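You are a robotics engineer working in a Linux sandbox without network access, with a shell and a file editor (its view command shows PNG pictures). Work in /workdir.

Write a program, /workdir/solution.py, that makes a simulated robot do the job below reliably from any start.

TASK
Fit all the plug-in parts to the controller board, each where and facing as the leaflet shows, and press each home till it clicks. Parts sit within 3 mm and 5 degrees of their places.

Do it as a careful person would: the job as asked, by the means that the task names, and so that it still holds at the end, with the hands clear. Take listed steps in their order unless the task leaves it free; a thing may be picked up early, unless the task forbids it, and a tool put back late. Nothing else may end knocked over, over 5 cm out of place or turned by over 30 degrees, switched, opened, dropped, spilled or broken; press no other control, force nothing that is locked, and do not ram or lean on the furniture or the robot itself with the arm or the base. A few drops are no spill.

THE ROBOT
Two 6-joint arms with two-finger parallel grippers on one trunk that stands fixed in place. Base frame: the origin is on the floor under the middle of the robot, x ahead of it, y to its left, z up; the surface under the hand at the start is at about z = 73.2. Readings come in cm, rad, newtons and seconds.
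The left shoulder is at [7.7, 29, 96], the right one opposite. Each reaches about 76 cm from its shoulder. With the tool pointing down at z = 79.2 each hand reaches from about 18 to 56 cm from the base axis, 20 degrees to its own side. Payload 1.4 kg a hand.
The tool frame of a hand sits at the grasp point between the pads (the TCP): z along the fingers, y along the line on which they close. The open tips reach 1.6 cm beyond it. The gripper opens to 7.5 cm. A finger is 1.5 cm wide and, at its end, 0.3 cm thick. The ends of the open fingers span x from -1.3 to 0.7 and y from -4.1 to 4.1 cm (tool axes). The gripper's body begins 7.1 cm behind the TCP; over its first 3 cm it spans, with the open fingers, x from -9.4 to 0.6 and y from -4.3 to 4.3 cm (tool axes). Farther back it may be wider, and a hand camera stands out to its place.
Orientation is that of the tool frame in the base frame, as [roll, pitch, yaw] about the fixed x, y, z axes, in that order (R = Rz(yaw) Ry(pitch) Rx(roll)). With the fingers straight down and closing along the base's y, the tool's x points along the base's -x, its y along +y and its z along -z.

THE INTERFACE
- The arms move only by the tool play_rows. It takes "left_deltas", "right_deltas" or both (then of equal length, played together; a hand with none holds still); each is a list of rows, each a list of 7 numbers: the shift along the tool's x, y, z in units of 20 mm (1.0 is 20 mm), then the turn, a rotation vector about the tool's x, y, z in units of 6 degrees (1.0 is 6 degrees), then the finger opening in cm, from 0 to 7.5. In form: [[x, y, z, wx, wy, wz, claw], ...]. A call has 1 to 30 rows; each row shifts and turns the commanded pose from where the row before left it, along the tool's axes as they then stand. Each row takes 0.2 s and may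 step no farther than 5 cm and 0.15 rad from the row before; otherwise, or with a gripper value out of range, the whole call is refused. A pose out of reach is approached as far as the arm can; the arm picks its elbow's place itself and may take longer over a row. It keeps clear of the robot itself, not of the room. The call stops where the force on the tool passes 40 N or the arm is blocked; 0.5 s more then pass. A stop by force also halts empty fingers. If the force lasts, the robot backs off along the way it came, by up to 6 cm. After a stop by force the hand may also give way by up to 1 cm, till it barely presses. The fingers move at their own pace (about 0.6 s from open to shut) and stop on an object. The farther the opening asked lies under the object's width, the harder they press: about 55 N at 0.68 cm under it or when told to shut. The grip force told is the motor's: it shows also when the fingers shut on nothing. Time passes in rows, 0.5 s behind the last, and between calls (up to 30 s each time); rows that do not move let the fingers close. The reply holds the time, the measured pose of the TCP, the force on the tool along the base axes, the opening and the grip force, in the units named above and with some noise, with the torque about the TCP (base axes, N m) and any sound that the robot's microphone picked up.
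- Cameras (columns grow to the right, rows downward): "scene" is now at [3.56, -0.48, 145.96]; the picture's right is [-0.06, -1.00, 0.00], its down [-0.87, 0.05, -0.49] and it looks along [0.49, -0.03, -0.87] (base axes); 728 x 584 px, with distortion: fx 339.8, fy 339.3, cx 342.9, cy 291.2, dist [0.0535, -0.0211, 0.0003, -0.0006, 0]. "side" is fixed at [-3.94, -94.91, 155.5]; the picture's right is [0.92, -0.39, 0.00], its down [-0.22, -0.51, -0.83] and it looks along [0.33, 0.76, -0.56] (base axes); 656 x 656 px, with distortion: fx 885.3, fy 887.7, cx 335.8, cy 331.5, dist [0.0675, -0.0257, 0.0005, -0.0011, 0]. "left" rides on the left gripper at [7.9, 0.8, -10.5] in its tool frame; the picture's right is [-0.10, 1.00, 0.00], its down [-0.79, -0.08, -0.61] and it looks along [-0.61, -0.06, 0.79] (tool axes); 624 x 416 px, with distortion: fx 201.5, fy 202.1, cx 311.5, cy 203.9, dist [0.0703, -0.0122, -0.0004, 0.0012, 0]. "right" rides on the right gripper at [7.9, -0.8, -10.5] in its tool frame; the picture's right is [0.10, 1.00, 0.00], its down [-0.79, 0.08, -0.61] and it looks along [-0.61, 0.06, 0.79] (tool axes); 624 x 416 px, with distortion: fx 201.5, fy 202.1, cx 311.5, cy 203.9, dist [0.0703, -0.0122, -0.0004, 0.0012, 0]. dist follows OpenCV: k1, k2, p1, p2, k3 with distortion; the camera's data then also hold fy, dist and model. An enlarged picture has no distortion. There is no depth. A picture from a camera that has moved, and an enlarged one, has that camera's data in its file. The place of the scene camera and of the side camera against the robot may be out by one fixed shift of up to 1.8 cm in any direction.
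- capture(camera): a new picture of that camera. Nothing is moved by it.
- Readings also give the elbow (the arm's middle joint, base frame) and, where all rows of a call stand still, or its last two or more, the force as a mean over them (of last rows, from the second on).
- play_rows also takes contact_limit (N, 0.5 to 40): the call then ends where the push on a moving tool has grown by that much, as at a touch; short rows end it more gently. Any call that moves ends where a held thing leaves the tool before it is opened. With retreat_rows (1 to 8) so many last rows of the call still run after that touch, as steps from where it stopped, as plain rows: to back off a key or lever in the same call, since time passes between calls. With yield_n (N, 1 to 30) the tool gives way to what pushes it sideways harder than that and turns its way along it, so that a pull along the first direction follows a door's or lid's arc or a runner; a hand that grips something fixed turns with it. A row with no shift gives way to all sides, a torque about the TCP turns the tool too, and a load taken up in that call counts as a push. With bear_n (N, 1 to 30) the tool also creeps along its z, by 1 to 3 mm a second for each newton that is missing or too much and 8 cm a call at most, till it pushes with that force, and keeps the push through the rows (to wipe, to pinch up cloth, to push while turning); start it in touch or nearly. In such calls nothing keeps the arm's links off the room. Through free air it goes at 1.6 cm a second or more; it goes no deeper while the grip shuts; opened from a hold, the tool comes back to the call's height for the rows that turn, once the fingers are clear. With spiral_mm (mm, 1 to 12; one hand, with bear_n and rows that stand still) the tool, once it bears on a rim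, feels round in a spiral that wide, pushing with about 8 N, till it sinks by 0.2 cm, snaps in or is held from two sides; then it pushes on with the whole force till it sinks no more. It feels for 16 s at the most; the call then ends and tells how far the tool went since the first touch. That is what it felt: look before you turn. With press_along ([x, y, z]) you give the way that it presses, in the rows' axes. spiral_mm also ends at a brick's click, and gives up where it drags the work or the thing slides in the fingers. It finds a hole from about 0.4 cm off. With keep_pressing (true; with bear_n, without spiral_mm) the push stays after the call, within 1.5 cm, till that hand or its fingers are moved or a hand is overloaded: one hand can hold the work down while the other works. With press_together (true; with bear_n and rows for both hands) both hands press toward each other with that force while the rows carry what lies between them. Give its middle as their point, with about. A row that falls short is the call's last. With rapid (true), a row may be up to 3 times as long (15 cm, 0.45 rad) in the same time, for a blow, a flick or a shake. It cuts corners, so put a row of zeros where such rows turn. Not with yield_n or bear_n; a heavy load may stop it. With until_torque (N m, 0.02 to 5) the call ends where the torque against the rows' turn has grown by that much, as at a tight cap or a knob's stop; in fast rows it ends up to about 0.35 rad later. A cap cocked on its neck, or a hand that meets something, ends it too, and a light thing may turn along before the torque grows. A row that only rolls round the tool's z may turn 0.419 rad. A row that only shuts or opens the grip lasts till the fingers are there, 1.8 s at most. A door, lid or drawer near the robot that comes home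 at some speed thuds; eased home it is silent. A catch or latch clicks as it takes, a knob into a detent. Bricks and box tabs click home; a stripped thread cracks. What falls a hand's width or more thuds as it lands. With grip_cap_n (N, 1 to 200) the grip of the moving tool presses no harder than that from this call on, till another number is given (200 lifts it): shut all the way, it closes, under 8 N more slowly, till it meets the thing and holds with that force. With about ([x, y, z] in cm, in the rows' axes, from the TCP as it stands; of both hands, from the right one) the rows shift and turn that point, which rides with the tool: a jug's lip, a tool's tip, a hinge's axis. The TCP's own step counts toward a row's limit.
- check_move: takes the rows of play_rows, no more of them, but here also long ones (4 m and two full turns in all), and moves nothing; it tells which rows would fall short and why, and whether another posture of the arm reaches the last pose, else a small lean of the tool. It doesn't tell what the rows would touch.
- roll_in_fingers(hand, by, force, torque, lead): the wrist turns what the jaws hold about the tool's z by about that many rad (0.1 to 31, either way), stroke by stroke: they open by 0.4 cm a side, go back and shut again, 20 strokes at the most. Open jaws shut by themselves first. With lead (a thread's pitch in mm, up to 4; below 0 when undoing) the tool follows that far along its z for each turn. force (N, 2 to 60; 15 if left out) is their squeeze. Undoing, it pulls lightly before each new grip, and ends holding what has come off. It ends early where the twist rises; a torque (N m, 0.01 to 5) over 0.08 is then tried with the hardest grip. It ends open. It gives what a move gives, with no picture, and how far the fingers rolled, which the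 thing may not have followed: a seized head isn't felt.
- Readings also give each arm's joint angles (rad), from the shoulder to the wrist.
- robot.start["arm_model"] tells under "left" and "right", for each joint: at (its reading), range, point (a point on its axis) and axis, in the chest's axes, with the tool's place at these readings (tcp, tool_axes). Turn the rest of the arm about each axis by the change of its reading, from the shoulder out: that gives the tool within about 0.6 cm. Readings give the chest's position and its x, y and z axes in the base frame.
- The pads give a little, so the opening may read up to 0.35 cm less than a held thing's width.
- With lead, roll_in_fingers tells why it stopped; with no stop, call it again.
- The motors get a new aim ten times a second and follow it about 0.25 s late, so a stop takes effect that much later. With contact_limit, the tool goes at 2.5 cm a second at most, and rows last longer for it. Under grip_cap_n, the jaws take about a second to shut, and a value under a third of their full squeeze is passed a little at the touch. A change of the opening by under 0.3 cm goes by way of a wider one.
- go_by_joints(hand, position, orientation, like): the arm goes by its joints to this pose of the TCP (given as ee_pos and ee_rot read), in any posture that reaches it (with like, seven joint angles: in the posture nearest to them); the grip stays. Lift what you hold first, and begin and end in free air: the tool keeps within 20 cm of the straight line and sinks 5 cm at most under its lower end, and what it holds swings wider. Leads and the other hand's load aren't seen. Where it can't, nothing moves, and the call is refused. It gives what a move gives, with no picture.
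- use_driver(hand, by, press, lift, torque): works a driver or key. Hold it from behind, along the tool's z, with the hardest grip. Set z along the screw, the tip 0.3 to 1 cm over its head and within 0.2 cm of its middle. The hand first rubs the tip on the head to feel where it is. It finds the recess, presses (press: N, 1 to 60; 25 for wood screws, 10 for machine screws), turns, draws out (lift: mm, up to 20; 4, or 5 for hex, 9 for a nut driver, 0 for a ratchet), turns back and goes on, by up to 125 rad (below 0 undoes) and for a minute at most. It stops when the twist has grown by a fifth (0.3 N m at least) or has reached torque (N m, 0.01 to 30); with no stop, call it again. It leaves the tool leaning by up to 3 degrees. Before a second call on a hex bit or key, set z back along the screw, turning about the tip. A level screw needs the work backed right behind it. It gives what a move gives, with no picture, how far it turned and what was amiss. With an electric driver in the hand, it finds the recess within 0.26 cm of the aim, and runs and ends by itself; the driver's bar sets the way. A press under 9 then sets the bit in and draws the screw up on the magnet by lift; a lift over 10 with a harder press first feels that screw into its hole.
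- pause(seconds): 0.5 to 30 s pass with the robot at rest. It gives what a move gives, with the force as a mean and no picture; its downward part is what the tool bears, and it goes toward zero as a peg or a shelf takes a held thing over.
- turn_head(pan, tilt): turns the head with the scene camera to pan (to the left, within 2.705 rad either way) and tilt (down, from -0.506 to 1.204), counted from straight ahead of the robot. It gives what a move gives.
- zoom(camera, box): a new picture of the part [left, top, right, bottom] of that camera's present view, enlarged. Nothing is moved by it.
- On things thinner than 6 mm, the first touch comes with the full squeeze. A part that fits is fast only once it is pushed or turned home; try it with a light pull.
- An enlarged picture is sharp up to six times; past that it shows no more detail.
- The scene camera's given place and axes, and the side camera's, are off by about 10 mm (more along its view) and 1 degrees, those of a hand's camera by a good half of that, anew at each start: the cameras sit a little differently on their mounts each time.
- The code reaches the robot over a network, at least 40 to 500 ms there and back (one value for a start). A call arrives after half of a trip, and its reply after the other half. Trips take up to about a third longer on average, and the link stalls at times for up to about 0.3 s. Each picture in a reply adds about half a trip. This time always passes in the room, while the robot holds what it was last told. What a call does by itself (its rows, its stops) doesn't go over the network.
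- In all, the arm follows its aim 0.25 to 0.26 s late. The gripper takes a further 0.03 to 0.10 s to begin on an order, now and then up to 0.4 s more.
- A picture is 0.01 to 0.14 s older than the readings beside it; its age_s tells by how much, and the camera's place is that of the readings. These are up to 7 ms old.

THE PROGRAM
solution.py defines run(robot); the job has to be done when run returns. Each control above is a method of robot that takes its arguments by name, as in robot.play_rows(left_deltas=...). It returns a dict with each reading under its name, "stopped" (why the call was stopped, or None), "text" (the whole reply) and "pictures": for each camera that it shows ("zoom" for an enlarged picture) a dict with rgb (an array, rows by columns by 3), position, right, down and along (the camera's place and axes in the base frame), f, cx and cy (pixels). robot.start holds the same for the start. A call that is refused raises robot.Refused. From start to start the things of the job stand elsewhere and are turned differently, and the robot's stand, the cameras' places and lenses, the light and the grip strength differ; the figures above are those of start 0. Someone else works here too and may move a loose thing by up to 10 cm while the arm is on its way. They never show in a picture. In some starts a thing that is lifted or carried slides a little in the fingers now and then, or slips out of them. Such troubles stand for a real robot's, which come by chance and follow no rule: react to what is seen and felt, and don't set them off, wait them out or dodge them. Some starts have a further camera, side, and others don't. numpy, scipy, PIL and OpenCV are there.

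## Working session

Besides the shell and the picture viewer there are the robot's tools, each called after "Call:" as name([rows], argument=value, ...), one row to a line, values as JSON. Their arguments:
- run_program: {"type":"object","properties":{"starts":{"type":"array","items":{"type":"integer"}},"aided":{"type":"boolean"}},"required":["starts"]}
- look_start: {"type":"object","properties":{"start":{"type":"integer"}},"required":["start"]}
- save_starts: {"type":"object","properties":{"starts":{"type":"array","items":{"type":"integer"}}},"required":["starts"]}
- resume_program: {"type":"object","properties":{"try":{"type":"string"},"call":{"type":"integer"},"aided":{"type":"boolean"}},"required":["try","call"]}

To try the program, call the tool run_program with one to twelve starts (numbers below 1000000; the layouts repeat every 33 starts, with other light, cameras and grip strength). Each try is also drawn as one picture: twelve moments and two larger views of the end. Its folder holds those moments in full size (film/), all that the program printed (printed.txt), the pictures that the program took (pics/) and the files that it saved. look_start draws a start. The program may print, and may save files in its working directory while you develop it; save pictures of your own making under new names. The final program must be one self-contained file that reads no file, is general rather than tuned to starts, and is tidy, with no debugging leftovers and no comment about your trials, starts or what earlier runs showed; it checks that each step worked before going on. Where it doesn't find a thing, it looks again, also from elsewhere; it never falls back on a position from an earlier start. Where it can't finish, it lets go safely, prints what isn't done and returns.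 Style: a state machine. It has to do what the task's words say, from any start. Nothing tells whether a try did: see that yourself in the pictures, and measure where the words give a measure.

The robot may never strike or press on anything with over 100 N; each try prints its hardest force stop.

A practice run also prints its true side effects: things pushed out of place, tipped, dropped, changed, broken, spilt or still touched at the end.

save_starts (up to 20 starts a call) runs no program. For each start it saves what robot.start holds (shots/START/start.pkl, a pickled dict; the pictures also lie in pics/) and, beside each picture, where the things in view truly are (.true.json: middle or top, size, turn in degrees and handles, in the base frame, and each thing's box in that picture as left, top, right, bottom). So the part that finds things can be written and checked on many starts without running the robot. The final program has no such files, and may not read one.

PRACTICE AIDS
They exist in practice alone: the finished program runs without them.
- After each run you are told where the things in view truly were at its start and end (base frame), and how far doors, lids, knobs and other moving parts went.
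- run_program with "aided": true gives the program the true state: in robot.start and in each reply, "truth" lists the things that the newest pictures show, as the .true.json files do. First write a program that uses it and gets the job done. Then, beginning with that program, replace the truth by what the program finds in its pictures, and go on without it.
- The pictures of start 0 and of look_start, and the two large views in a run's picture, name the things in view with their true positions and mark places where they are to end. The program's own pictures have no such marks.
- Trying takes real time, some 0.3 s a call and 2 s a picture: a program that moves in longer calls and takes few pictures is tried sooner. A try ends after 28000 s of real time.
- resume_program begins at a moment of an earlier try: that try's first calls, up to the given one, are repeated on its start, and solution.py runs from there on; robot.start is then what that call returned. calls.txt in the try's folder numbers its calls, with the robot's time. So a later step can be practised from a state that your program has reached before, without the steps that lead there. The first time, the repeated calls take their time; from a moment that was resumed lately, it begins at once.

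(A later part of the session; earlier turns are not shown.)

Call:
run_program(starts=[69,70,72,73,75,76,77,78,79,81,83,85])

```text
start 69: the program ran to its end; ended at 1703 s after 1061 calls; force stops 1, the hardest at 40 N; side effects: none; picture: runs/037_start69/film.png
truly, at the start (base frame, cm): stepper driver middle [30.2, -4.4, 74.3], turned 18.0 degrees; stepper driver middle [62.0, 19.0, 74.3], turned 68.0 degrees; stepper driver middle [43.6, -1.2, 75.3], turned 16.0 degrees; stepper driver middle [56.6, 0.6, 74.0], turned 162.0 degrees; processor module middle [37.9, 29.8, 74.1], turned -112.0 degrees; relay middle [57.9, 6.6, 74.9], turned -4.0 degrees; memory card middle [54.8, 23.0, 75.0], turned -90.0 degrees; terminal plug middle [33.0, -24.2, 74.2], turned -87.0 degrees; terminal plug middle [58.5, -33.5, 74.2], turned 53.0 degrees; terminal plug middle [63.9, -37.7, 74.2], turned 72.0 degrees; flat fuse middle [29.6, -38.7, 73.4], turned -51.0 degrees; flat fuse middle [38.3, -2.9, 73.4], turned 122.0 degrees; fan bridge middle [51.3, -15.8, 74.9], turned 34.0 degrees; nozzle pack middle [47.5, 39.5, 74.1], turned -170.0 degrees
truly, at the end (base frame, cm): stepper driver middle [51.1, -1.5, 76.6], turned -90.0 degrees; stepper driver middle [51.1, -4.5, 76.6], turned -90.0 degrees; stepper driver middle [51.1, -7.5, 76.6], turned -91.0 degrees; stepper driver middle [51.1, -10.5, 76.6], turned -90.0 degrees; processor module middle [47.1, -1.0, 76.3], turned -90.0 degrees; relay middle [47.0, -6.8, 77.1], turned -91.0 degrees; memory card middle [47.1, -11.8, 76.8], turned -89.0 degrees; terminal plug middle [42.8, 0.6, 76.5], turned -91.0 degrees; terminal plug middle [42.8, -2.6, 76.6], turned -91.0 degrees; terminal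 plug middle [42.7, -5.5, 76.5], turned -90.0 degrees; flat fuse middle [42.9, -9.0, 76.4], turned 90.0 degrees; flat fuse middle [42.9, -12.4, 76.4], turned -90.0 degrees; fan bridge middle [51.1, -6.0, 77.6], turned -90.0 degrees; teal spares box right lid wing middle [36.8, 59.5, 73.3], turned to 0.0 degrees (shut 90.0, open 0.0); teal spares box lid flap middle [47.0, 51.0, 73.3], turned to 0.0 degrees (shut 90.0, open 0.0); nozzle pack middle [47.5, 39.5, 74.1], turned -170.0 degrees
truly, parts that move: teal spares box right lid wing turns from 90 (shut) to 0 (open) degrees: 0 at the start, 0 to 0 on the way, 0 at the end; teal spares box lid flap turns from 90 (shut) to 0 (open) degrees: 0 at the start, 0 to 0 on the way, 0 at the end
real 1754 cpu 304 sim 1703 calls 1061 mem 464 fitted 13 ['40:fingers have slipped off blue driver', '87:fingers have slipped off blue driver', "111:fingers don't get round blue driver", "136:fingers don't get round blue driver", "159:fingers don't get round blue driver", '188:fingers have slipped off blue driver', "295:fingers don't get round blue driver", '339:fingers have slipped off blue driver', '443:fingers missed purple driver', '706:orange plug has slipped']

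start 70: the program ran to its end; ended at 1316 s after 815 calls; force stops 0; side effects: none; picture: runs/037_start70/film.png
truly, at the start (base frame, cm): stepper driver middle [35.3, 1.3, 74.3], turned 40.0 degrees; stepper driver middle [59.6, 2.6, 74.3], turned 129.0 degrees; stepper driver middle [37.9, 33.2, 74.2], turned -120.0 degrees; stepper driver middle [41.9, -2.4, 75.3], turned -96.0 degrees; processor module middle [64.4, 33.2, 74.1], turned 89.0 degrees; relay middle [39.3, 12.8, 74.0], turned -121.0 degrees; memory card middle [54.8, 28.0, 75.0], turned -90.0 degrees; terminal plug middle [56.8, -8.8, 74.2], turned -63.0 degrees; terminal plug middle [33.5, -7.3, 74.2], turned -19.0 degrees; terminal plug middle [41.6, -14.7, 74.2], turned -61.0 degrees; flat fuse middle [34.1, -18.7, 73.4], turned 24.0 degrees; flat fuse middle [54.5, 5.8, 74.2], turned -77.0 degrees; fan bridge middle [57.5, -21.9, 75.2], turned 100.0 degrees; nozzle pack middle [47.5, 44.5, 74.1], turned -170.0 degrees
truly, at the end (base frame, cm): stepper driver middle [51.1, 3.5, 76.6], turned -90.0 degrees; stepper driver middle [51.1, -2.5, 76.6], turned -91.0 degrees; stepper driver middle [51.1, 0.5, 76.6], turned -90.0 degrees; stepper driver middle [51.1, -5.5, 76.6], turned -91.0 degrees; processor module middle [47.1, 4.0, 76.4], turned -90.0 degrees; relay middle [47.1, -1.8, 77.1], turned -91.0 degrees; memory card middle [47.1, -6.8, 76.8], turned -90.0 degrees; terminal plug middle [42.8, 5.6, 76.6], turned -90.0 degrees; terminal plug middle [42.8, 2.4, 76.5], turned -90.0 degrees; terminal plug middle [42.8, -0.5, 76.5], turned -91.0 degrees; flat fuse middle [42.9, -4.0, 76.4], turned -90.0 degrees; flat fuse middle [42.9, -7.4, 76.4], turned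 90.0 degrees; fan bridge middle [51.1, -1.0, 77.6], turned 90.0 degrees; teal spares box right lid wing middle [36.8, 64.5, 73.3], turned to 0.0 degrees (shut 90.0, open 0.0); nozzle pack middle [47.5, 44.5, 74.1], turned -170.0 degrees; scrap tray middle [50.5, -51.0, 74.6], turned -90.0 degrees
truly, parts that move: teal spares box lid flap turns from 90 (shut) to 0 (open) degrees: 0 at the start, 0 to 0 on the way, 0 at the end; teal spares box lid turns from 90 (shut) to 0 (open) degrees: -0 at the start, -0 to -0 on the way, -0 at the end; teal spares box right lid wing turns from 90 (shut) to 0 (open) degrees: 0 at the start, 0 to 0 on the way, 0 at the end; teal spares box left lid wing turns from 90 (shut) to 0 (open) degrees: 0 at the start, 0 to 0 on the way, 0 at the end
real 1453 cpu 190 sim 1316 calls 815 mem 462 fitted 13 ["53:green fuse isn't in fingers as it should be", '55:green fuse has slipped', "675:red fuse isn't in fingers as it should be", '677:red fuse has slipped']

start 72: the program ran to its end; ended at 1413 s after 754 calls; force stops 0; side effects: none; picture: runs/037_start72/film.png
truly, at the start (base frame, cm): stepper driver middle [32.0, 28.2, 74.3], turned 0.0 degrees; stepper driver middle [36.3, 3.0, 75.4], turned 59.0 degrees; stepper driver middle [30.7, -11.4, 74.3], turned -107.0 degrees; stepper driver middle [57.4, -8.5, 74.3], turned -8.0 degrees; processor module middle [53.5, -3.0, 74.1], turned -163.0 degrees; relay middle [23.9, 22.6, 74.9], turned -13.0 degrees; memory card middle [49.8, 23.0, 75.0], turned -90.0 degrees; terminal plug middle [60.2, -36.5, 74.2], turned 114.0 degrees; terminal plug middle [55.0, -17.3, 74.2], turned 14.0 degrees; terminal plug middle [27.7, -35.4, 74.2], turned -6.0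 degrees; flat fuse middle [39.9, -41.6, 73.4], turned -94.0 degrees; flat fuse middle [42.6, 3.7, 74.2], turned 2.0 degrees; fan bridge middle [49.1, -31.0, 75.8], turned -90.0 degrees; nozzle pack middle [42.5, 39.5, 74.1], turned -170.0 degrees
truly, at the end (base frame, cm): stepper driver middle [46.1, -7.5, 76.6], turned -90.0 degrees; stepper driver middle [46.1, -4.5, 76.6], turned -90.0 degrees; stepper driver middle [46.1, -1.5, 76.6], turned -91.0 degrees; stepper driver middle [46.1, -10.5, 76.6], turned -90.0 degrees; processor module middle [42.1, -1.0, 76.4], turned -90.0 degrees; relay middle [42.1, -6.8, 77.1], turned -89.0 degrees; memory card middle [42.1, -11.8, 76.8], turned -89.0 degrees; terminal plug middle [37.7, 0.6, 76.5], turned -89.0 degrees; terminal plug middle [37.7, -2.6, 76.5], turned -90.0 degrees; terminal plug middle [37.7, -5.5, 76.5], turned -90.0 degrees; flat fuse middle [37.9, -9.0, 76.4], turned -90.0 degrees; flat fuse middle [37.9, -12.4, 76.4], turned 90.0 degrees; fan bridge middle [46.1, -6.0, 77.6], turned 90.0 degrees; teal spares box right lid wing middle [31.8, 59.5, 73.3], turned to 0.0 degrees (shut 90.0, open 0.0); teal spares box lid flap middle [42.0, 51.0, 73.3], turned to 0.0 degrees (shut 90.0, open 0.0); nozzle pack middle [42.5, 39.5, 74.1], turned -170.0 degrees
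truly, parts that move: teal spares box right lid wing turns from 90 (shut) to 0 (open) degrees: 0 at the start, 0 to 0 on the way, 0 at the end; teal spares box lid flap turns from 90 (shut) to 0 (open) degrees: 0 at the start, 0 to 0 on the way, 0 at the end
real 1356 cpu 138 sim 1412 calls 754 mem 389 fitted 13 ['408:orange plug has slipped']

start 73: the program ran to its end; ended at 1222 s after 699 calls; force stops 1, the hardest at 40 N; side effects: none; picture: runs/037_start73/film.png
truly, at the start (base frame, cm): stepper driver middle [40.7, 12.1, 75.3], turned 166.0 degrees; stepper driver middle [31.2, 19.5, 74.3], turned -58.0 degrees; stepper driver middle [38.8, 5.5, 75.3], turned -6.0 degrees; stepper driver middle [27.0, 29.7, 74.3], turned 79.0 degrees; processor module middle [25.3, 35.4, 74.1], turned -50.0 degrees; relay middle [30.0, 8.6, 74.9], turned -70.0 degrees; memory card middle [49.8, 33.0, 75.0], turned -90.0 degrees; terminal plug middle [25.5, -6.5, 74.2], turned 127.0 degrees; terminal plug middle [53.2, -17.2, 74.2], turned -175.0 degrees; terminal plug middle [56.1, -33.7, 74.0], turned 99.0 degrees; flat fuse middle [58.1, -28.0, 73.4], turned 162.0 degrees; flat fuse middle [26.8, -1.4, 73.4], turned 167.0 degrees; fan bridge middle [49.4, -7.2, 75.5], turned 177.0 degrees; scrap tray middle [45.5, -46.0, 74.6], turned -90.0 degrees; nozzle pack middle [42.5, 49.5, 74.1], turned -170.0 degrees
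truly, at the end (base frame, cm): stepper driver middle [46.1, 5.5, 76.6], turned -90.0 degrees; stepper driver middle [46.1, 8.5, 76.6], turned -90.0 degrees; stepper driver middle [46.1, 2.5, 76.6], turned -90.0 degrees; stepper driver middle [46.1, -0.5, 76.6], turned -90.0 degrees; processor module middle [42.1, 9.0, 76.3], turned -90.0 degrees; relay middle [42.1, 3.2, 77.1], turned -90.0 degrees; memory card middle [42.1, -1.8, 76.8], turned -90.0 degrees; terminal plug middle [37.8, 10.6, 76.5], turned -90.0 degrees; terminal plug middle [37.8, 7.4, 76.5], turned -91.0 degrees; terminal plug middle [37.8, 4.5, 76.5], turned -90.0 degrees; flat fuse middle [37.9, 1.0, 76.4], turned 90.0 degrees; flat fuse middle [37.9, -2.4, 76.4], turned 90.0 degrees; fan bridge middle [46.1, 4.0, 77.6], turned 90.0 degrees; nozzle pack middle [42.5, 49.5, 74.1], turned -170.0 degrees; scrap tray middle [45.5, -46.0, 74.6], turned -90.0 degrees; teal spares box right lid wing middle [31.8, 69.5, 73.3], turned to 0.0 degrees (shut 90.0, open 0.0)
truly, parts that move: teal spares box lid flap turns from 90 (shut) to 0 (open) degrees: 0 at the start, 0 to 0 on the way, 0 at the end; teal spares box right lid wing turns from 90 (shut) to 0 (open) degrees: 0 at the start, 0 to 0 on the way, 0 at the end
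real 1272 cpu 148 sim 1222 calls 699 mem 406 fitted 13 ['93:fingers have slipped off blue driver']

start 75: the program ran to its end; ended at 1446 s after 992 calls; force stops 0; side effects: none; picture: runs/037_start75/film.png
truly, at the start (base frame, cm): stepper driver middle [55.1, 24.5, 74.0], turned 31.0 degrees; stepper driver middle [41.2, -19.2, 74.3], turned 155.0 degrees; stepper driver middle [38.8, -15.7, 74.0], turned 166.0 degrees; stepper driver middle [36.7, -7.6, 74.3], turned -63.0 degrees; processor module middle [39.5, 16.5, 74.1], turned -71.0 degrees; relay middle [61.3, -10.1, 74.9], turned 13.0 degrees; memory card middle [59.8, 18.0, 75.0], turned -90.0 degrees; terminal plug middle [44.3, -33.8, 74.2], turned -59.0 degrees; terminal plug middle [35.2, -39.1, 74.2], turned -6.0 degrees; terminal plug middle [35.6, -44.1, 74.2], turned -166.0 degrees; flat fuse middle [39.7, -28.3, 73.4], turned 72.0 degrees; flat fuse middle [40.4, -3.2, 73.4], turned -82.0 degrees; fan bridge middle [59.1, -36.0, 75.8], turned -90.0 degrees
truly, at the end (base frame, cm): stepper driver middle [56.1, -6.5, 76.6], turned -90.0 degrees; stepper driver middle [56.1, -9.6, 76.6], turned -91.0 degrees; stepper driver middle [56.1, -12.5, 76.6], turned -90.0 degrees; stepper driver middle [56.1, -15.5, 76.6], turned -90.0 degrees; processor module middle [52.1, -6.0, 76.4], turned -90.0 degrees; relay middle [52.1, -11.8, 77.1], turned -90.0 degrees; memory card middle [52.1, -16.8, 76.8], turned -90.0 degrees; terminal plug middle [47.8, -4.4, 76.6], turned -91.0 degrees; terminal plug middle [47.8, -7.6, 76.6], turned -91.0 degrees; terminal plug middle [47.8, -10.5, 76.5], turned -90.0 degrees; flat fuse middle [47.9, -14.0, 76.4], turned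 90.0 degrees; flat fuse middle [47.9, -17.5, 76.4], turned -90.0 degrees; fan bridge middle [56.1, -11.0, 77.6], turned -90.0 degrees; teal spares box right lid wing middle [41.8, 54.5, 73.3], turned to 0.0 degrees (shut 90.0, open 0.0); teal spares box right back ear middle [40.7, 64.2, 73.3], turned to 0.0 degrees (shut 90.0, open 0.0); teal spares box lid flap middle [52.0, 46.0, 73.3], turned to 0.0 degrees (shut 90.0, open 0.0)
truly, parts that move: teal spares box right lid wing turns from 90 (shut) to 0 (open) degrees: 0 at the start, 0 to 0 on the way, 0 at the end; teal spares box right back ear turns from 90 (shut) to 0 (open) degrees: 0 at the start, 0 to 0 on the way, 0 at the end; teal spares box lid flap turns from 90 (shut) to 0 (open) degrees: 0 at the start, 0 to 0 on the way, 0 at the end; teal spares box lid turns from 90 (shut) to 0 (open) degrees: -0 at the start, -0 to -0 on the way, -0 at the end; teal spares box left lid wing turns from 90 (shut) to 0 (open) degrees: 0 at the start, 0 to 0 on the way, 0 at the end
real 1491 cpu 168 sim 1446 calls 992 mem 444 fitted 13 ['136:blue driver has slipped', "273:blue driver doesn't find its socket", '419:processor has slipped']

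start 76: the program ran to its end; ended at 1077 s after 635 calls; force stops 0; side effects: none; picture: runs/037_start76/film.png
truly, at the start (base frame, cm): stepper driver middle [21.6, 23.8, 74.3], turned -166.0 degrees; stepper driver middle [50.5, 29.9, 74.3], turned -111.0 degrees; stepper driver middle [48.8, -6.9, 74.3], turned 118.0 degrees; stepper driver middle [35.5, -16.3, 75.1], turned 142.0 degrees; processor module middle [24.2, 11.9, 74.1], turned 67.0 degrees; relay middle [57.9, 18.6, 74.9], turned 12.0 degrees; memory card middle [44.8, 23.0, 75.0], turned -90.0 degrees; terminal plug middle [29.4, -45.9, 74.3], turned 103.0 degrees; terminal plug middle [50.3, -19.3, 74.2], turned 40.0 degrees; terminal plug middle [34.6, -43.0, 74.2], turned -111.0 degrees; flat fuse middle [51.7, -11.2, 73.4], turned -92.0 degrees; flat fuse middle [29.4, -26.8, 73.4], turned -125.0 degrees; fan bridge middle [22.4, -15.9, 75.2], turned -69.0 degrees; controller board leaflet middle [65.2, -6.4, 86.5], turned -86.0 degrees; nozzle pack middle [37.5, 39.5, 74.1], turned -170.0 degrees; scrap tray middle [40.5, -56.0, 74.6], turned -90.0 degrees
truly, at the end (base frame, cm): stepper driver middle [41.1, -7.5, 76.5], turned -90.0 degrees; stepper driver middle [41.1, -4.5, 76.6], turned -90.0 degrees; stepper driver middle [41.1, -1.5, 76.6], turned -91.0 degrees; stepper driver middle [41.1, -10.5, 76.6], turned -90.0 degrees; processor module middle [37.1, -1.0, 76.4], turned -90.0 degrees; relay middle [37.1, -6.8, 77.1], turned -91.0 degrees; memory card middle [37.1, -11.8, 76.8], turned -89.0 degrees; terminal plug middle [32.8, 0.6, 76.5], turned -90.0 degrees; terminal plug middle [32.8, -2.6, 76.5], turned -90.0 degrees; terminal plug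 middle [32.8, -5.5, 76.5], turned -90.0 degrees; flat fuse middle [32.9, -9.0, 76.4], turned 90.0 degrees; flat fuse middle [32.9, -12.5, 76.4], turned 90.0 degrees; fan bridge middle [41.1, -6.0, 77.6], turned -90.0 degrees; teal spares box right lid wing middle [26.8, 59.5, 73.3], turned to 0.0 degrees (shut 90.0, open 0.0); teal spares box lid flap middle [37.0, 51.0, 73.3], turned to 0.0 degrees (shut 90.0, open 0.0); nozzle pack middle [37.5, 39.5, 74.1], turned -170.0 degrees
truly, parts that move: teal spares box lid flap turns from 90 (shut) to 0 (open) degrees: 0 at the start, 0 to 0 on the way, 0 at the end; teal spares box lid turns from 90 (shut) to 0 (open) degrees: -0 at the start, -0 to -0 on the way, -0 at the end; teal spares box right lid wing turns from 90 (shut) to 0 (open) degrees: 0 at the start, 0 to 0 on the way, 0 at the end; teal spares box left lid wing turns from 90 (shut) to 0 (open) degrees: 0 at the start, 0 to 0 on the way, 0 at the end
real 1166 cpu 143 sim 1077 calls 633 mem 447 fitted 13 ["351:orange plug isn't in fingers as it should be", '578:fingers missed bridge']

start 77: the program ran to its end; ended at 1192 s after 619 calls; force stops 0; side effects: none; picture: runs/037_start77/film.png
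truly, at the start (base frame, cm): stepper driver middle [43.4, 13.7, 74.0], turned -42.0 degrees; stepper driver middle [58.2, 8.0, 74.3], turned -47.0 degrees; stepper driver middle [38.6, 13.1, 74.3], turned 83.0 degrees; stepper driver middle [57.2, -13.1, 74.3], turned 11.0 degrees; processor module middle [32.9, 34.8, 74.1], turned 101.0 degrees; relay middle [59.7, -0.5, 74.9], turned -176.0 degrees; memory card middle [54.8, 28.0, 75.0], turned -90.0 degrees; terminal plug middle [58.6, -24.6, 74.2], turned 131.0 degrees; terminal plug middle [35.2, 4.2, 74.2], turned -93.0 degrees; terminal plug middle [34.7, -13.9, 74.2], turned 177.0 degrees; flat fuse middle [58.3, -7.3, 73.4], turned -69.0 degrees; flat fuse middle [35.8, -34.1, 74.1], turned -1.0 degrees; fan bridge middle [47.4, 0.3, 76.0], turned 180.0 degrees; nozzle pack middle [47.5, 44.5, 74.1], turned -170.0 degrees
truly, at the end (base frame, cm): stepper driver middle [51.1, -2.5, 76.6], turned -90.0 degrees; stepper driver middle [51.1, 0.5, 76.6], turned -90.0 degrees; stepper driver middle [51.1, 3.5, 76.6], turned -90.0 degrees; stepper driver middle [51.1, -5.5, 76.6], turned -90.0 degrees; processor module middle [47.1, 4.0, 76.4], turned -90.0 degrees; relay middle [47.1, -1.7, 77.1], turned -90.0 degrees; memory card middle [47.1, -6.8, 76.8], turned -89.0 degrees; terminal plug middle [42.8, 5.6, 76.6], turned -91.0 degrees; terminal plug middle [42.8, 2.4, 76.5], turned -89.0 degrees; terminal plug middle [42.8, -0.5, 76.5], turned -91.0 degrees; flat fuse middle [42.9, -4.0, 76.4], turned -90.0 degrees; flat fuse middle [42.9, -7.4, 76.4], turned -90.0 degrees; fan bridge middle [51.1, -1.0, 77.6], turned -90.0 degrees; teal spares box right lid wing middle [36.8, 64.5, 73.3], turned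 to 0.0 degrees (shut 90.0, open 0.0); nozzle pack middle [47.5, 44.5, 74.1], turned -170.0 degrees; teal spares box lid flap middle [47.0, 56.0, 73.3], turned to 0.0 degrees (shut 90.0, open 0.0)
truly, parts that move: teal spares box right lid wing turns from 90 (shut) to 0 (open) degrees: 0 at the start, 0 to 0 on the way, 0 at the end; teal spares box lid flap turns from 90 (shut) to 0 (open) degrees: 0 at the start, 0 to 0 on the way, 0 at the end
real 1194 cpu 136 sim 1192 calls 619 mem 308 fitted 13 []

start 78: the program ran to its end; ended at 2043 s after 1250 calls; force stops 0; side effects: none; picture: runs/037_start78/film.png
truly, at the start (base frame, cm): stepper driver middle [42.5, 2.2, 75.3], turned -140.0 degrees; stepper driver middle [29.7, 18.6, 74.3], turned -172.0 degrees; stepper driver middle [29.4, -16.1, 74.3], turned 176.0 degrees; stepper driver middle [42.2, 31.7, 73.9], turned -90.0 degrees; processor module middle [31.2, -7.4, 74.1], turned 63.0 degrees; relay middle [56.6, -4.8, 74.9], turned -13.0 degrees; memory card middle [49.8, 23.0, 75.0], turned -90.0 degrees; terminal plug middle [57.7, -10.8, 74.2], turned -89.0 degrees; terminal plug middle [57.4, -15.6, 74.2], turned 90.0 degrees; terminal plug middle [28.1, -26.6, 74.2], turned -101.0 degrees; flat fuse middle [28.7, -8.8, 73.4], turned -86.0 degrees; flat fuse middle [52.2, -16.1, 73.4], turned -61.0 degrees; fan bridge middle [49.1, -31.0, 75.8], turned -90.0 degrees; nozzle pack middle [42.5, 39.5, 74.1], turned -170.0 degrees; teal spares box lid flap middle [42.0, 51.0, 73.3], turned to 0.0 degrees (shut 90.0, open 0.0); controller board leaflet middle [72.2, -4.9, 86.5], turned -95.0 degrees
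truly, at the end (base frame, cm): stepper driver middle [46.1, -7.6, 76.6], turned -90.0 degrees; stepper driver middle [46.1, -1.5, 76.6], turned -90.0 degrees; stepper driver middle [46.1, -4.5, 76.6], turned -90.0 degrees; stepper driver middle [46.1, -10.5, 76.6], turned -90.0 degrees; processor module middle [42.1, -1.0, 76.3], turned -90.0 degrees; relay middle [42.1, -6.8, 77.1], turned -90.0 degrees; memory card middle [42.1, -11.8, 76.8], turned -90.0 degrees; terminal plug middle [37.8, 0.6, 76.5], turned -90.0 degrees; terminal plug middle [37.8, -2.6, 76.5], turned -91.0 degrees; terminal plug middle [37.8, -5.5, 76.5], turned -90.0 degrees; flat fuse middle [37.9, -9.0, 76.4], turned 90.0 degrees; flat fuse middle [37.9, -12.4, 76.4], turned -90.0 degrees; fan bridge middle [46.1, -6.0, 77.6], turned 90.0 degrees; teal spares box right lid wing middle [31.8, 59.5, 73.3], turned to 0.0 degrees (shut 90.0, open 0.0); teal spares box lid flap middle [42.0, 51.0, 73.3], turned to 0.0 degrees (shut 90.0, open 0.0); nozzle pack middle [42.5, 39.5, 74.1], turned -170.0 degrees
truly, parts that move: teal spares box lid flap turns from 90 (shut) to 0 (open) degrees: 0 at the start, 0 to 0 on the way, 0 at the end; teal spares box right lid wing turns from 90 (shut) to 0 (open) degrees: 0 at the start, 0 to 0 on the way, 0 at the end; teal spares box lid turns from 90 (shut) to 0 (open) degrees: -0 at the start, -0 to -0 on the way, -0 at the end
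real 1843 cpu 127 sim 2042 calls 1250 mem 468 fitted 13 ["180:blue driver doesn't find its socket", "489:processor doesn't click", "944:grey plug doesn't click"]

start 79: the program ran to its end; ended at 1268 s after 824 calls; force stops 0; side effects: none; picture: runs/037_start79/film.png
truly, at the start (base frame, cm): stepper driver middle [49.5, 35.2, 74.3], turned -36.0 degrees; stepper driver middle [62.3, 21.9, 74.3], turned -37.0 degrees; stepper driver middle [58.2, 21.4, 74.3], turned 62.0 degrees; stepper driver middle [53.3, -9.0, 74.3], turned -63.0 degrees; processor module middle [39.7, 9.5, 74.6], turned 175.0 degrees; relay middle [58.6, 36.7, 74.7], turned -47.0 degrees; memory card middle [49.8, 28.0, 75.0], turned -90.0 degrees; terminal plug middle [25.0, -7.2, 74.2], turned -174.0 degrees; terminal plug middle [53.5, 4.8, 74.2], turned -125.0 degrees; terminal plug middle [39.2, -12.6, 74.2], turned 4.0 degrees; flat fuse middle [54.1, -14.4, 73.4], turned -170.0 degrees; flat fuse middle [31.4, -14.7, 73.4], turned 125.0 degrees; fan bridge middle [40.3, -41.1, 75.2], turned 167.0 degrees; nozzle pack middle [42.5, 44.5, 74.1], turned -170.0 degrees; teal spares box lid flap middle [42.0, 56.0, 73.3], turned to 0.0 degrees (shut 90.0, open 0.0); teal spares box right lid wing middle [31.8, 64.5, 73.3], turned to 0.0 degrees (shut 90.0, open 0.0)
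truly, at the end (base frame, cm): stepper driver middle [46.1, 3.5, 76.6], turned -90.0 degrees; stepper driver middle [46.1, -2.5, 76.6], turned -90.0 degrees; stepper driver middle [46.1, 0.5, 76.6], turned -90.0 degrees; stepper driver middle [46.1, -5.5, 76.6], turned -90.0 degrees; processor module middle [42.1, 4.0, 76.3], turned -90.0 degrees; relay middle [42.1, -1.8, 77.1], turned -90.0 degrees; memory card middle [42.1, -6.8, 76.8], turned -90.0 degrees; terminal plug middle [37.8, 5.6, 76.5], turned -90.0 degrees; terminal plug middle [37.8, 2.4, 76.5], turned -90.0 degrees; terminal plug middle [37.7, -0.5, 76.5], turned -91.0 degrees; flat fuse middle [37.9, -4.0, 76.4], turned 90.0 degrees; flat fuse middle [37.9, -7.4, 76.4], turned -90.0 degrees; fan bridge middle [46.1, -1.0, 77.6], turned 90.0 degrees; nozzle pack middle [42.5, 44.5, 74.1], turned -170.0 degrees; teal spares box right lid wing middle [31.8, 64.5, 73.3], turned to 0.0 degrees (shut 90.0, open 0.0); teal spares box lid flap middle [42.0, 56.0, 73.3], turned to 0.0 degrees (shut 90.0, open 0.0)
truly, parts that move: teal spares box lid flap turns from 90 (shut) to 0 (open) degrees: 0 at the start, 0 to 0 on the way, 0 at the end; teal spares box right lid wing turns from 90 (shut) to 0 (open) degrees: 0 at the start, 0 to 0 on the way, 0 at the end; teal spares box left lid wing turns from 90 (shut) to 0 (open) degrees: 0 at the start, 0 to 0 on the way, 0 at the end
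real 1329 cpu 148 sim 1268 calls 824 mem 392 fitted 13 ["401:green plug isn't where it was"]

start 81: the program ran to its end; ended at 1173 s after 806 calls; force stops 0; side effects: none; picture: runs/037_start81/film.png
truly, at the start (base frame, cm): stepper driver middle [53.7, 26.8, 74.1], turned 94.0 degrees; stepper driver middle [30.5, -4.1, 74.3], turned -169.0 degrees; stepper driver middle [37.5, -20.4, 75.3], turned 23.0 degrees; stepper driver middle [53.7, -10.4, 74.3], turned 11.0 degrees; processor module middle [51.5, -1.6, 74.4], turned -123.0 degrees; relay middle [30.1, 10.4, 74.9], turned -70.0 degrees; memory card middle [49.8, 18.0, 75.0], turned -90.0 degrees; terminal plug middle [26.5, -38.1, 74.2], turned 88.0 degrees; terminal plug middle [27.9, -15.5, 74.2], turned 104.0 degrees; terminal plug middle [30.3, -9.5, 74.2], turned 92.0 degrees; flat fuse middle [29.9, -31.3, 73.4], turned -129.0 degrees; flat fuse middle [54.5, -23.1, 73.4], turned 89.0 degrees; fan bridge middle [49.1, -36.0, 75.8], turned -90.0 degrees; nozzle pack middle [42.5, 34.5, 74.1], turned -170.0 degrees; controller board leaflet middle [70.0, -15.9, 86.5], turned -84.0 degrees; teal spares box lid flap middle [42.0, 46.0, 73.3], turned to 0.0 degrees (shut 90.0, open 0.0)
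truly, at the end (base frame, cm): stepper driver middle [46.1, -12.5, 76.6], turned -90.0 degrees; stepper driver middle [46.1, -6.5, 76.6], turned -90.0 degrees; stepper driver middle [46.1, -9.5, 76.6], turned -91.0 degrees; stepper driver middle [46.1, -15.5, 76.5], turned -89.0 degrees; processor module middle [42.1, -6.0, 76.4], turned -90.0 degrees; relay middle [42.1, -11.8, 77.1], turned -90.0 degrees; memory card middle [42.1, -16.8, 76.8], turned -90.0 degrees; terminal plug middle [37.8, -4.4, 76.5], turned -90.0 degrees; terminal plug middle [37.7, -7.6, 76.5], turned -90.0 degrees; terminal plug middle [37.7, -10.5, 76.5], turned -91.0 degrees; flat fuse middle [37.9, -14.0, 76.4], turned 90.0 degrees; flat fuse middle [37.9, -17.4, 76.4], turned 90.0 degrees; fan bridge middle [46.1, -11.0, 77.6], turned 90.0 degrees; teal spares box right lid wing middle [31.8, 54.5, 73.3], turned to 0.0 degrees (shut 90.0, open 0.0); teal spares box right back ear middle [30.7, 64.2, 73.3], turned to 0.0 degrees (shut 90.0, open 0.0); teal spares box lid flap middle [42.0, 46.0, 73.3], turned to 0.0 degrees (shut 90.0, open 0.0)
truly, parts that move: teal spares box lid flap turns from 90 (shut) to 0 (open) degrees: 0 at the start, 0 to 0 on the way, 0 at the end; teal spares box right lid wing turns from 90 (shut) to 0 (open) degrees: 0 at the start, 0 to 0 on the way, 0 at the end; teal spares box lid turns from 90 (shut) to 0 (open) degrees: -0 at the start, -0 to -0 on the way, -0 at the end; teal spares box left lid wing turns from 90 (shut) to 0 (open) degrees: 0 at the start, 0 to 0 on the way, 0 at the end; teal spares box right back ear turns from 90 (shut) to 0 (open) degrees: 0 at the start, 0 to 0 on the way, 0 at the end
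real 1249 cpu 158 sim 1173 calls 806 mem 451 fitted 13 ['333:card has slipped', "677:green fuse isn't in fingers as it should be"]

start 83: the program ran to its end; ended at 1212 s after 676 calls; force stops 0; side effects: none; picture: runs/037_start83/film.png
truly, at the start (base frame, cm): stepper driver middle [27.4, 2.6, 74.3], turned 108.0 degrees; stepper driver middle [38.8, 3.5, 74.3], turned -127.0 degrees; stepper driver middle [28.3, -10.8, 74.3], turned -66.0 degrees; stepper driver middle [43.9, -19.3, 75.3], turned 167.0 degrees; processor module middle [59.9, 19.8, 74.1], turned 134.0 degrees; relay middle [32.5, -8.0, 74.0], turned -123.0 degrees; memory card middle [49.8, 18.0, 75.0], turned -90.0 degrees; terminal plug middle [53.5, -21.2, 74.2], turned -10.0 degrees; terminal plug middle [53.4, -10.0, 74.2], turned 41.0 degrees; terminal plug middle [31.5, -32.5, 74.2], turned -130.0 degrees; flat fuse middle [35.4, -48.5, 73.3], turned 4.0 degrees; flat fuse middle [25.9, -41.6, 73.4], turned -171.0 degrees; fan bridge middle [31.3, -23.0, 74.7], turned -20.0 degrees; scrap tray middle [45.5, -61.0, 74.6], turned -90.0 degrees; nozzle pack middle [42.5, 34.5, 74.1], turned -170.0 degrees; controller board leaflet middle [66.7, -6.6, 86.5], turned -89.0 degrees
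truly, at the end (base frame, cm): stepper driver middle [46.1, -12.5, 76.6], turned -90.0 degrees; stepper driver middle [46.1, -9.5, 76.6], turned -91.0 degrees; stepper driver middle [46.1, -6.5, 76.6], turned -90.0 degrees; stepper driver middle [46.1, -15.5, 76.6], turned -90.0 degrees; processor module middle [42.1, -6.0, 76.4], turned -90.0 degrees; relay middle [42.1, -11.8, 77.1], turned -90.0 degrees; memory card middle [42.1, -16.8, 76.8], turned -90.0 degrees; terminal plug middle [37.8, -4.4, 76.6], turned -90.0 degrees; terminal plug middle [37.8, -7.6, 76.5], turned -90.0 degrees; terminal plug middle [37.8, -10.5, 76.5], turned -90.0 degrees; flat fuse middle [37.9, -14.0, 76.4], turned -90.0 degrees; flat fuse middle [37.9, -17.4, 76.4], turned 90.0 degrees; fan bridge middle [46.1, -11.0, 77.6], turned -90.0 degrees; teal spares box right lid wing middle [31.8, 54.5, 73.3], turned to 0.0 degrees (shut 90.0, open 0.0); teal spares box lid flap middle [42.0, 46.0, 73.3], turned to 0.0 degrees (shut 90.0, open 0.0); teal spares box right back ear middle [30.7, 64.2, 73.3], turned to 0.0 degrees (shut 90.0, open 0.0)
truly, parts that move: teal spares box right lid wing turns from 90 (shut) to 0 (open) degrees: 0 at the start, 0 to 0 on the way, 0 at the end; teal spares box lid flap turns from 90 (shut) to 0 (open) degrees: 0 at the start, 0 to 0 on the way, 0 at the end; teal spares box lid turns from 90 (shut) to 0 (open) degrees: -0 at the start, -0 to -0 on the way, -0 at the end; teal spares box right back ear turns from 90 (shut) to 0 (open) degrees: 0 at the start, 0 to 0 on the way, 0 at the end
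real 1243 cpu 143 sim 1212 calls 676 mem 449 fitted 13 ["59:blue driver isn't where it was", '413:fingers missed red fuse']

start 85: the program ran to its end; ended at 1092 s after 704 calls; force stops 0; side effects: none; picture: runs/037_start85/film.png
truly, at the start (base frame, cm): stepper driver middle [51.8, 39.5, 74.3], turned 48.0 degrees; stepper driver middle [38.0, 20.6, 74.3], turned -15.0 degrees; stepper driver middle [70.6, 37.3, 74.3], turned 18.0 degrees; stepper driver middle [32.9, 5.4, 74.3], turned 158.0 degrees; processor module middle [56.3, 8.4, 74.6], turned 179.0 degrees; relay middle [59.5, 14.8, 74.9], turned -101.0 degrees; memory card middle [54.8, 33.0, 75.0], turned -90.0 degrees; terminal plug middle [29.8, -19.0, 74.2], turned 168.0 degrees; terminal plug middle [36.4, -28.7, 74.2], turned 52.0 degrees; terminal plug middle [38.0, -22.0, 73.9], turned 114.0 degrees; flat fuse middle [52.5, -7.8, 73.4], turned 70.0 degrees; flat fuse middle [58.1, -0.1, 73.4], turned 55.0 degrees; fan bridge middle [58.4, -11.5, 75.2], turned -90.0 degrees; nozzle pack middle [47.5, 49.5, 74.1], turned -170.0 degrees
truly, at the end (base frame, cm): stepper driver middle [51.1, 5.5, 76.6], turned -89.0 degrees; stepper driver middle [51.1, 8.5, 76.6], turned -90.0 degrees; stepper driver middle [51.1, 2.5, 76.6], turned -90.0 degrees; stepper driver middle [51.1, -0.5, 76.6], turned -90.0 degrees; processor module middle [47.1, 9.0, 76.4], turned -90.0 degrees; relay middle [47.1, 3.2, 77.1], turned -90.0 degrees; memory card middle [47.1, -1.8, 76.8], turned -90.0 degrees; terminal plug middle [42.8, 10.6, 76.5], turned -90.0 degrees; terminal plug middle [42.8, 7.4, 76.5], turned -90.0 degrees; terminal plug middle [42.8, 4.5, 76.5],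 turned -90.0 degrees; flat fuse middle [42.9, 0.9, 76.4], turned -90.0 degrees; flat fuse middle [42.9, -2.5, 76.4], turned 90.0 degrees; fan bridge middle [51.1, 4.0, 77.6], turned -90.0 degrees; nozzle pack middle [47.5, 49.5, 74.1], turned -170.0 degrees; teal spares box right lid wing middle [36.8, 69.5, 73.3], turned to 0.0 degrees (shut 90.0, open 0.0); scrap tray middle [50.5, -46.0, 74.6], turned -90.0 degrees
truly, parts that move: teal spares box right lid wing turns from 90 (shut) to 0 (open) degrees: 0 at the start, 0 to 0 on the way, 0 at the end; teal spares box lid flap turns from 90 (shut) to 0 (open) degrees: 0 at the start, 0 to 0 on the way, 0 at the end; teal spares box lid turns from 90 (shut) to 0 (open) degrees: -0 at the start, -0 to -0 on the way, -0 at the end; teal spares box left lid wing turns from 90 (shut) to 0 (open) degrees: 0 at the start, 0 to 0 on the way, 0 at the end
real 1131 cpu 129 sim 1092 calls 704 mem 416 fitted 13 ['529:fingers missed red fuse']
```

```bash
cd /workdir; pkill -f "sleep 120"; cat build.py; cat mkdev.sh; cat src/dev.py; wc -l src/*.py; free -m
```

```text
"""Concatenates src into one self-contained file: python build.py [out]"""
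import sys,re
out=sys.argv[1] if len(sys.argv)>1 else 'solution.py'
parts=[]
for name in 'geom vision things arms scene finder plan moves job'.split():
    text=open('/workdir/src/%s.py'%name).read()
    text=re.sub(r'^from \w+ import \*\n+','',text)
    parts.append(text.strip('\n'))
open(out,'w').write('\n\n\n'.join(parts)+'\n')
#!/bin/sh
# usage: mkdev.sh "args of dev.main"
cat > /workdir/solution.py <<EOT
import sys
sys.path.insert(0,'/workdir/src')
import dev
def run(robot):
    dev.main(robot,$1)
EOT
"""Development wrapper: logs states, plans and looks; may limit the steps."""
import os,sys,time,pickle,traceback
import job,moves
from job import *
np.set_printoptions(precision=2,suppress=True,linewidth=200)
class Spy:
    def __init__(s,r): s.r=r;s.n=0;s.start=r.start;s.Refused=r.Refused;s.t=0;s.real={};s.truth=None
    def __getattr__(s,k):
        f=getattr(s.r,k)
        def g(**a):
            t0=time.time();rep=f(**a);s.n+=1;s.t=rep.get('t',s.t);s.truth=rep.get('truth') or s.truth;s.real[k]=s.real.get(k,0)+time.time()-t0
            if rep.get('stopped') or rep.get('heard'): print('   #%d'%s.n,k,'STOP',str(rep.get('stopped'))[:90],'HEARD',rep.get('heard'))
            extra=[x for x in rep if x not in KNOWN and not x.startswith(('left_','right_')) and 'times' not in x and 'allow a turn' not in x and 'stopped in' not in x]
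            if k=='check_move': print('   #%d check'%s.n,rep['text'][:120])
            elif extra: print('   #%d extra'%s.n,{x:rep[x] for x in extra})
            return rep
        return g
KNOWN={'truth','stops so far','stopped','text','t','chest position','chest axes','head pan, tilt','pictures','taken','heard'}
def gs(g):
    f=int(g.family[0]);ph=(f%48//2)*15;ph-=360*(ph>180)
    return '%s%+d%s tip%s'%('xyz?'[f//48],ph,'-+'[f%2],apply(g.G[0],[-.09,0,1.6]).round(2).tolist())
def ps(p):
    if not np.isfinite(p.cost): return 'NONE'
    return '%.1f %s %s %s'%(p.cost,p.arm.hand[0],gs(p.grasp),p.action)+(' > '+gs(p.taken)+' gap %.2f %.1f'%tuple(gripper_gaps(p.grasp,p.taken,P)[0,0] for P in (TIP_POINTS,BODY_POINTS)) if p.action=='pass' else '')+(' %s'%(p.T[:3,3].round()) if p.action!='fit' else '')
def pe(a,b,c=np.zeros(3)):
    e=pose_error(a,b,c);return '%s %s'%(np.degrees(e[:3]).round(1),e[3:])
LOG=[]
def wrap_fn(owner,name,after,before=None):
    f=getattr(owner,name)
    def g(*a,**k):
        pre=before(*a,**k) if before else None
        r=f(*a,**k);after(r,pre,*a,**k);return r
    g.__name__=name;setattr(owner,name,g)
def main(robot,skip=(),clear=True,only_clear=False,limit=2400):
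    import ctypes;libc=ctypes.CDLL('libc.so.6');libc.mallopt(-3,1<<21);libc.mallopt(-1,1<<24)
    cv2.setNumThreads(1);out=sys.stdout;sys.stdout=open('dev.txt','w',buffering=1)
    spy=Spy(robot);J=Job(spy);J.given_up=set(skip);t0=time.time();c0=time.process_time()
    if not clear:
        for p in J.loose: p.moves=6
    def look(r,pre,arm,*a,**k):
        r.n=spy.n;LOG.append(dict(n=spy.n,hand=arm.hand,camera=arm.camera(),mount=arm.camera_on_tool(),width=arm.width,gains=arm.gains,state=J.now,kind=J.part and J.part.kind.name,T=J.part and J.part.T,C=J.hold and J.hold.C,grasp=J.hold and J.hold.grasp,seen=J.seen,seat=J.plan and J.plan.T,fitted=list(J.fitted),others=[(p.kind.name,p.T) for p in J.others(J.part)]))
    wrap_fn(Arm,'look',look)
    def see(r,pre,h,p): print('   #%d hold %.2f w%.2f'%(spy.n,h.support,h.arm.width),pe(h.arm.camera_on_tool()@h.C,h.arm.camera_on_tool()@pre,h.grasp.contact[0]));LOG[-1]['C2']=h.C
    wrap_fn(Hold,'see',see,lambda h,p:h.C)
    def loc(r,pre,arm,part,*a): print('   #%d locate %.2f'%(spy.n,part.score),None if r is None else pe(r,part.T,part.model.centre));LOG[-1]['found']=r
    wrap_fn(job,'locate',loc)
    def bd(r,pre,m,p,C,place,reach): print('   #%d board %.2f'%(spy.n,r.support),pe(r.T,C,place));LOG[-1]['board']=r.T
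    wrap_fn(job,'board_in',bd)
    def force(arm): return np.array(arm.reply.get(arm.hand+'_mean force',arm.reply[arm.hand+'_force'])).round()
    shift=[np.zeros(3)]
    def true_off(mid):
        if not spy.truth: return ''
        t=min(spy.truth,key=lambda t:np.linalg.norm(np.array(t['centre'])-mid));return np.array(t['centre']),t
    def ps_in(r,pre,p,C,h,reach): print('   #%d passed %.2f'%(spy.n,r.support),pe(r.T,C,h.part.model.centre));LOG[-1]['got']=r.T
    wrap_fn(job,'passed_in',ps_in)
    def off(p,*a,**k):
        h=J.hold;r=inv(J.seen)@h.T;raw=inv(J.seen)@h.arm.camera()@h.C;tr='';m=J.part.model.centre
        if spy.truth:
            c,t=true_off(apply(h.T,m));d=apply(inv(J.plan.T),c+shift[0])-apply(raw,m);way=inv(J.seen)[:3,:3]@h.arm.camera()[:3,:3]@h.sight_line
            tr='true-raw %s e~%.2f'%(d,d[2]/way[2])
        print('      off' if p is None else '      TOUCH %.2f'%p,r[:3,3]-[0,0,J.part.kind.depth],np.degrees(rotvec(r)).round(1),'F',force(h.arm),'e %.2f'%h.error,tr)
    wrap_fn(Job,'sight',lambda r,pre,J,reach:(reach>.5) and off(None));wrap_fn(Hold,'touches',off)
    wrap_fn(Job,'plan_pick',lambda r,pre,*a:print('   plan',ps(r)))
    wrap_fn(Planner,'carry_on',lambda r,pre,*a:print('   next',ps(r)))
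    wrap_fn(Arm,'reach',lambda r,pre,arm,goal,within=np.inf,**k:within<9 and print('   reach %d calls'%(spy.n-pre),(inv(goal)@arm.tool)[:3,3]),lambda *a,**k:spy.n)
    wrap_fn(Arm,'creep',lambda r,pre,*a:a[2]>3 and print('   creep',r,spy.n-pre),lambda *a:spy.n)
    wrap_fn(Arm,'jump',lambda r,pre,arm,aim:J.now!='begin' and np.abs(aim-PARK).max()>.01 and print('   #%d JUMP'%spy.n,pre),lambda arm,aim:((arm.aim-arm.stance.read)*1000).round())
    wrap_fn(Arm,'shut',lambda r,pre,arm,F:F<100 and print('   #%d shut %.2f'%(spy.n,arm.width),arm.reply[arm.hand+'_grasp_force']))
    wrap_fn(Arm,'find_fingers',lambda r,pre,*a:print('   fingers',r))
    wrap_fn(Calibration,'add',lambda r,pre,c,arm,p,got:print('   #%d cal %.2f'%(spy.n,got.support),pre),lambda c,arm,p,got:pe(got.T,inv(arm.camera())@c.board,BOARD.centre))
    def pushed(r,pre,arm,q,point,F,*a):
        if J.now=='loosen': print('   stroke',apply(inv(J.bench.board.T),arm.tool@[0,0,1.2,1]if 0 else apply(arm.tool,[0,0,1.2])),'yaw %.0f'%np.degrees(np.arctan2(arm.tool[1,1],arm.tool[0,1])),'w',arm.width,'tq',arm.reply[arm.hand+'_wrist_torque'][2])
        if J.now=='press': print('   push',F[2],force(arm),'z %.2f'%arm.tool[2,3],arm.sounds)
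    wrap_fn(Arm,'push',pushed)
    TRACE=[]
    wrap_fn(Arm,'hear',lambda r,pre,arm,rep:TRACE.append(dict(n=spy.n,hand=arm.hand,tool=arm.tool,q=arm.joints,aim=arm.aim-arm.stance.read,w=arm.width,claw=arm.claw,F=force(arm),state=J.now,seen=J.seen,board=J.bench and J.bench.board.T)))
    def near(r,pre,*a,**k):
        if J.now in('nestle','verify'): LOG[-1]['got']=r.T
        if J.now=='verify': print('   #%d home %.2f'%(spy.n,r.support),pe(r.T,a[2]))
        if J.now=='nestle': print('   #%d near %.2f'%(spy.n,r.support),'dz %.2f'%clearance(J.planner.relief,J.plan.arm.tool[None],J.plan.arm.claw,TIP_POINTS,0.0)[0])
    wrap_fn(job,'find_near',near)
    for mod in (job,moves): wrap_fn(mod,'turned_round',lambda r,pre,*a:r is not None and print('   #%d TURNED ROUND %.2f'%(spy.n,r.support)))
    wrap_fn(job,'at_height',lambda r,pre,*a:J.now=='nestle' and print('      tip',apply(inv(r)@J.plan.arm.tool,[-.09,0,1.6]),'slid',(r-a[1])[:3,3]))
    state=J.begin
    try:
        while state is not None and spy.t<limit:
            J.now=state.__name__
            if J.now=='approach' and only_clear and J.due: break
            print('[%d t%.0f r%.0f] %s'%(spy.n,spy.t,time.time()-t0,J.now),J.part.kind.name if J.part and J.now!='choose' else '')
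            try: state=state()
            except Trouble as e: print('TROUBLE',e);TR.append('%d:%s'%(spy.n,str(e).replace('the ','')));state=J.recover
            if J.now=='calibrate' and 'truth' in robot.start:
                import json;n=int(os.getcwd().split('start')[-1]);c=[t for t in json.load(open('/workdir/shots/%d/pics/000_scene.true.json'%(n%33)))['things'] if 'card' in t['name']][0]['centre']
                shift[0]=J.bench.board.T[:3,3]-[c[0]-7.3,c[1]-29,75.26];print('   frame',shift[0],np.degrees(np.arctan2(J.bench.board.T[1,0],J.bench.board.T[0,0])))
            if J.now=='find_parts' and spy.n<45:
                for p in J.loose: print('   ',p.kind.name,None if p.T is None else '%s tilt %.0f yaw %.0f score %.2f'%(p.middle.round(1),np.degrees(np.arccos(np.clip(p.T[2,2],-1,1))),np.degrees(np.arctan2(p.T[1,0],p.T[0,0])),p.score))
    except Exception as e: traceback.print_exc(file=sys.stdout);TR.insert(0,'CRASH %r'%e)
    if J.bench: J.bench.view=None
    pickle.dump(dict(trace=TRACE,log=LOG,bench=J.bench,errors=[a.errors for a in J.arms]),open('log.pkl','wb'))
    import resource
    msg='real %.0f cpu %.0f sim %.0f calls %d mem %d fitted %d %s'%(time.time()-t0,time.process_time()-c0,spy.t,spy.n,resource.getrusage(0).ru_maxrss/1000,len(J.fitted),TR)
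    print(msg);sys.stdout=out;print(msg[:500])
TR=[]
   349 src/arms.py
   103 src/dev.py
    59 src/devlib.py
    18 src/devs.py
    55 src/exp2.py
    46 src/explib.py
   289 src/finder.py
   165 src/geom.py
   575 src/job.py
   324 src/moves.py
   396 src/plan.py
   189 src/scene.py
   248 src/things.py
   307 src/vision.py
  3123 total
               total        used        free      shared  buff/cache   available
Mem:            3984         379        3291          13         563        3604
Swap:              0           0           0
```

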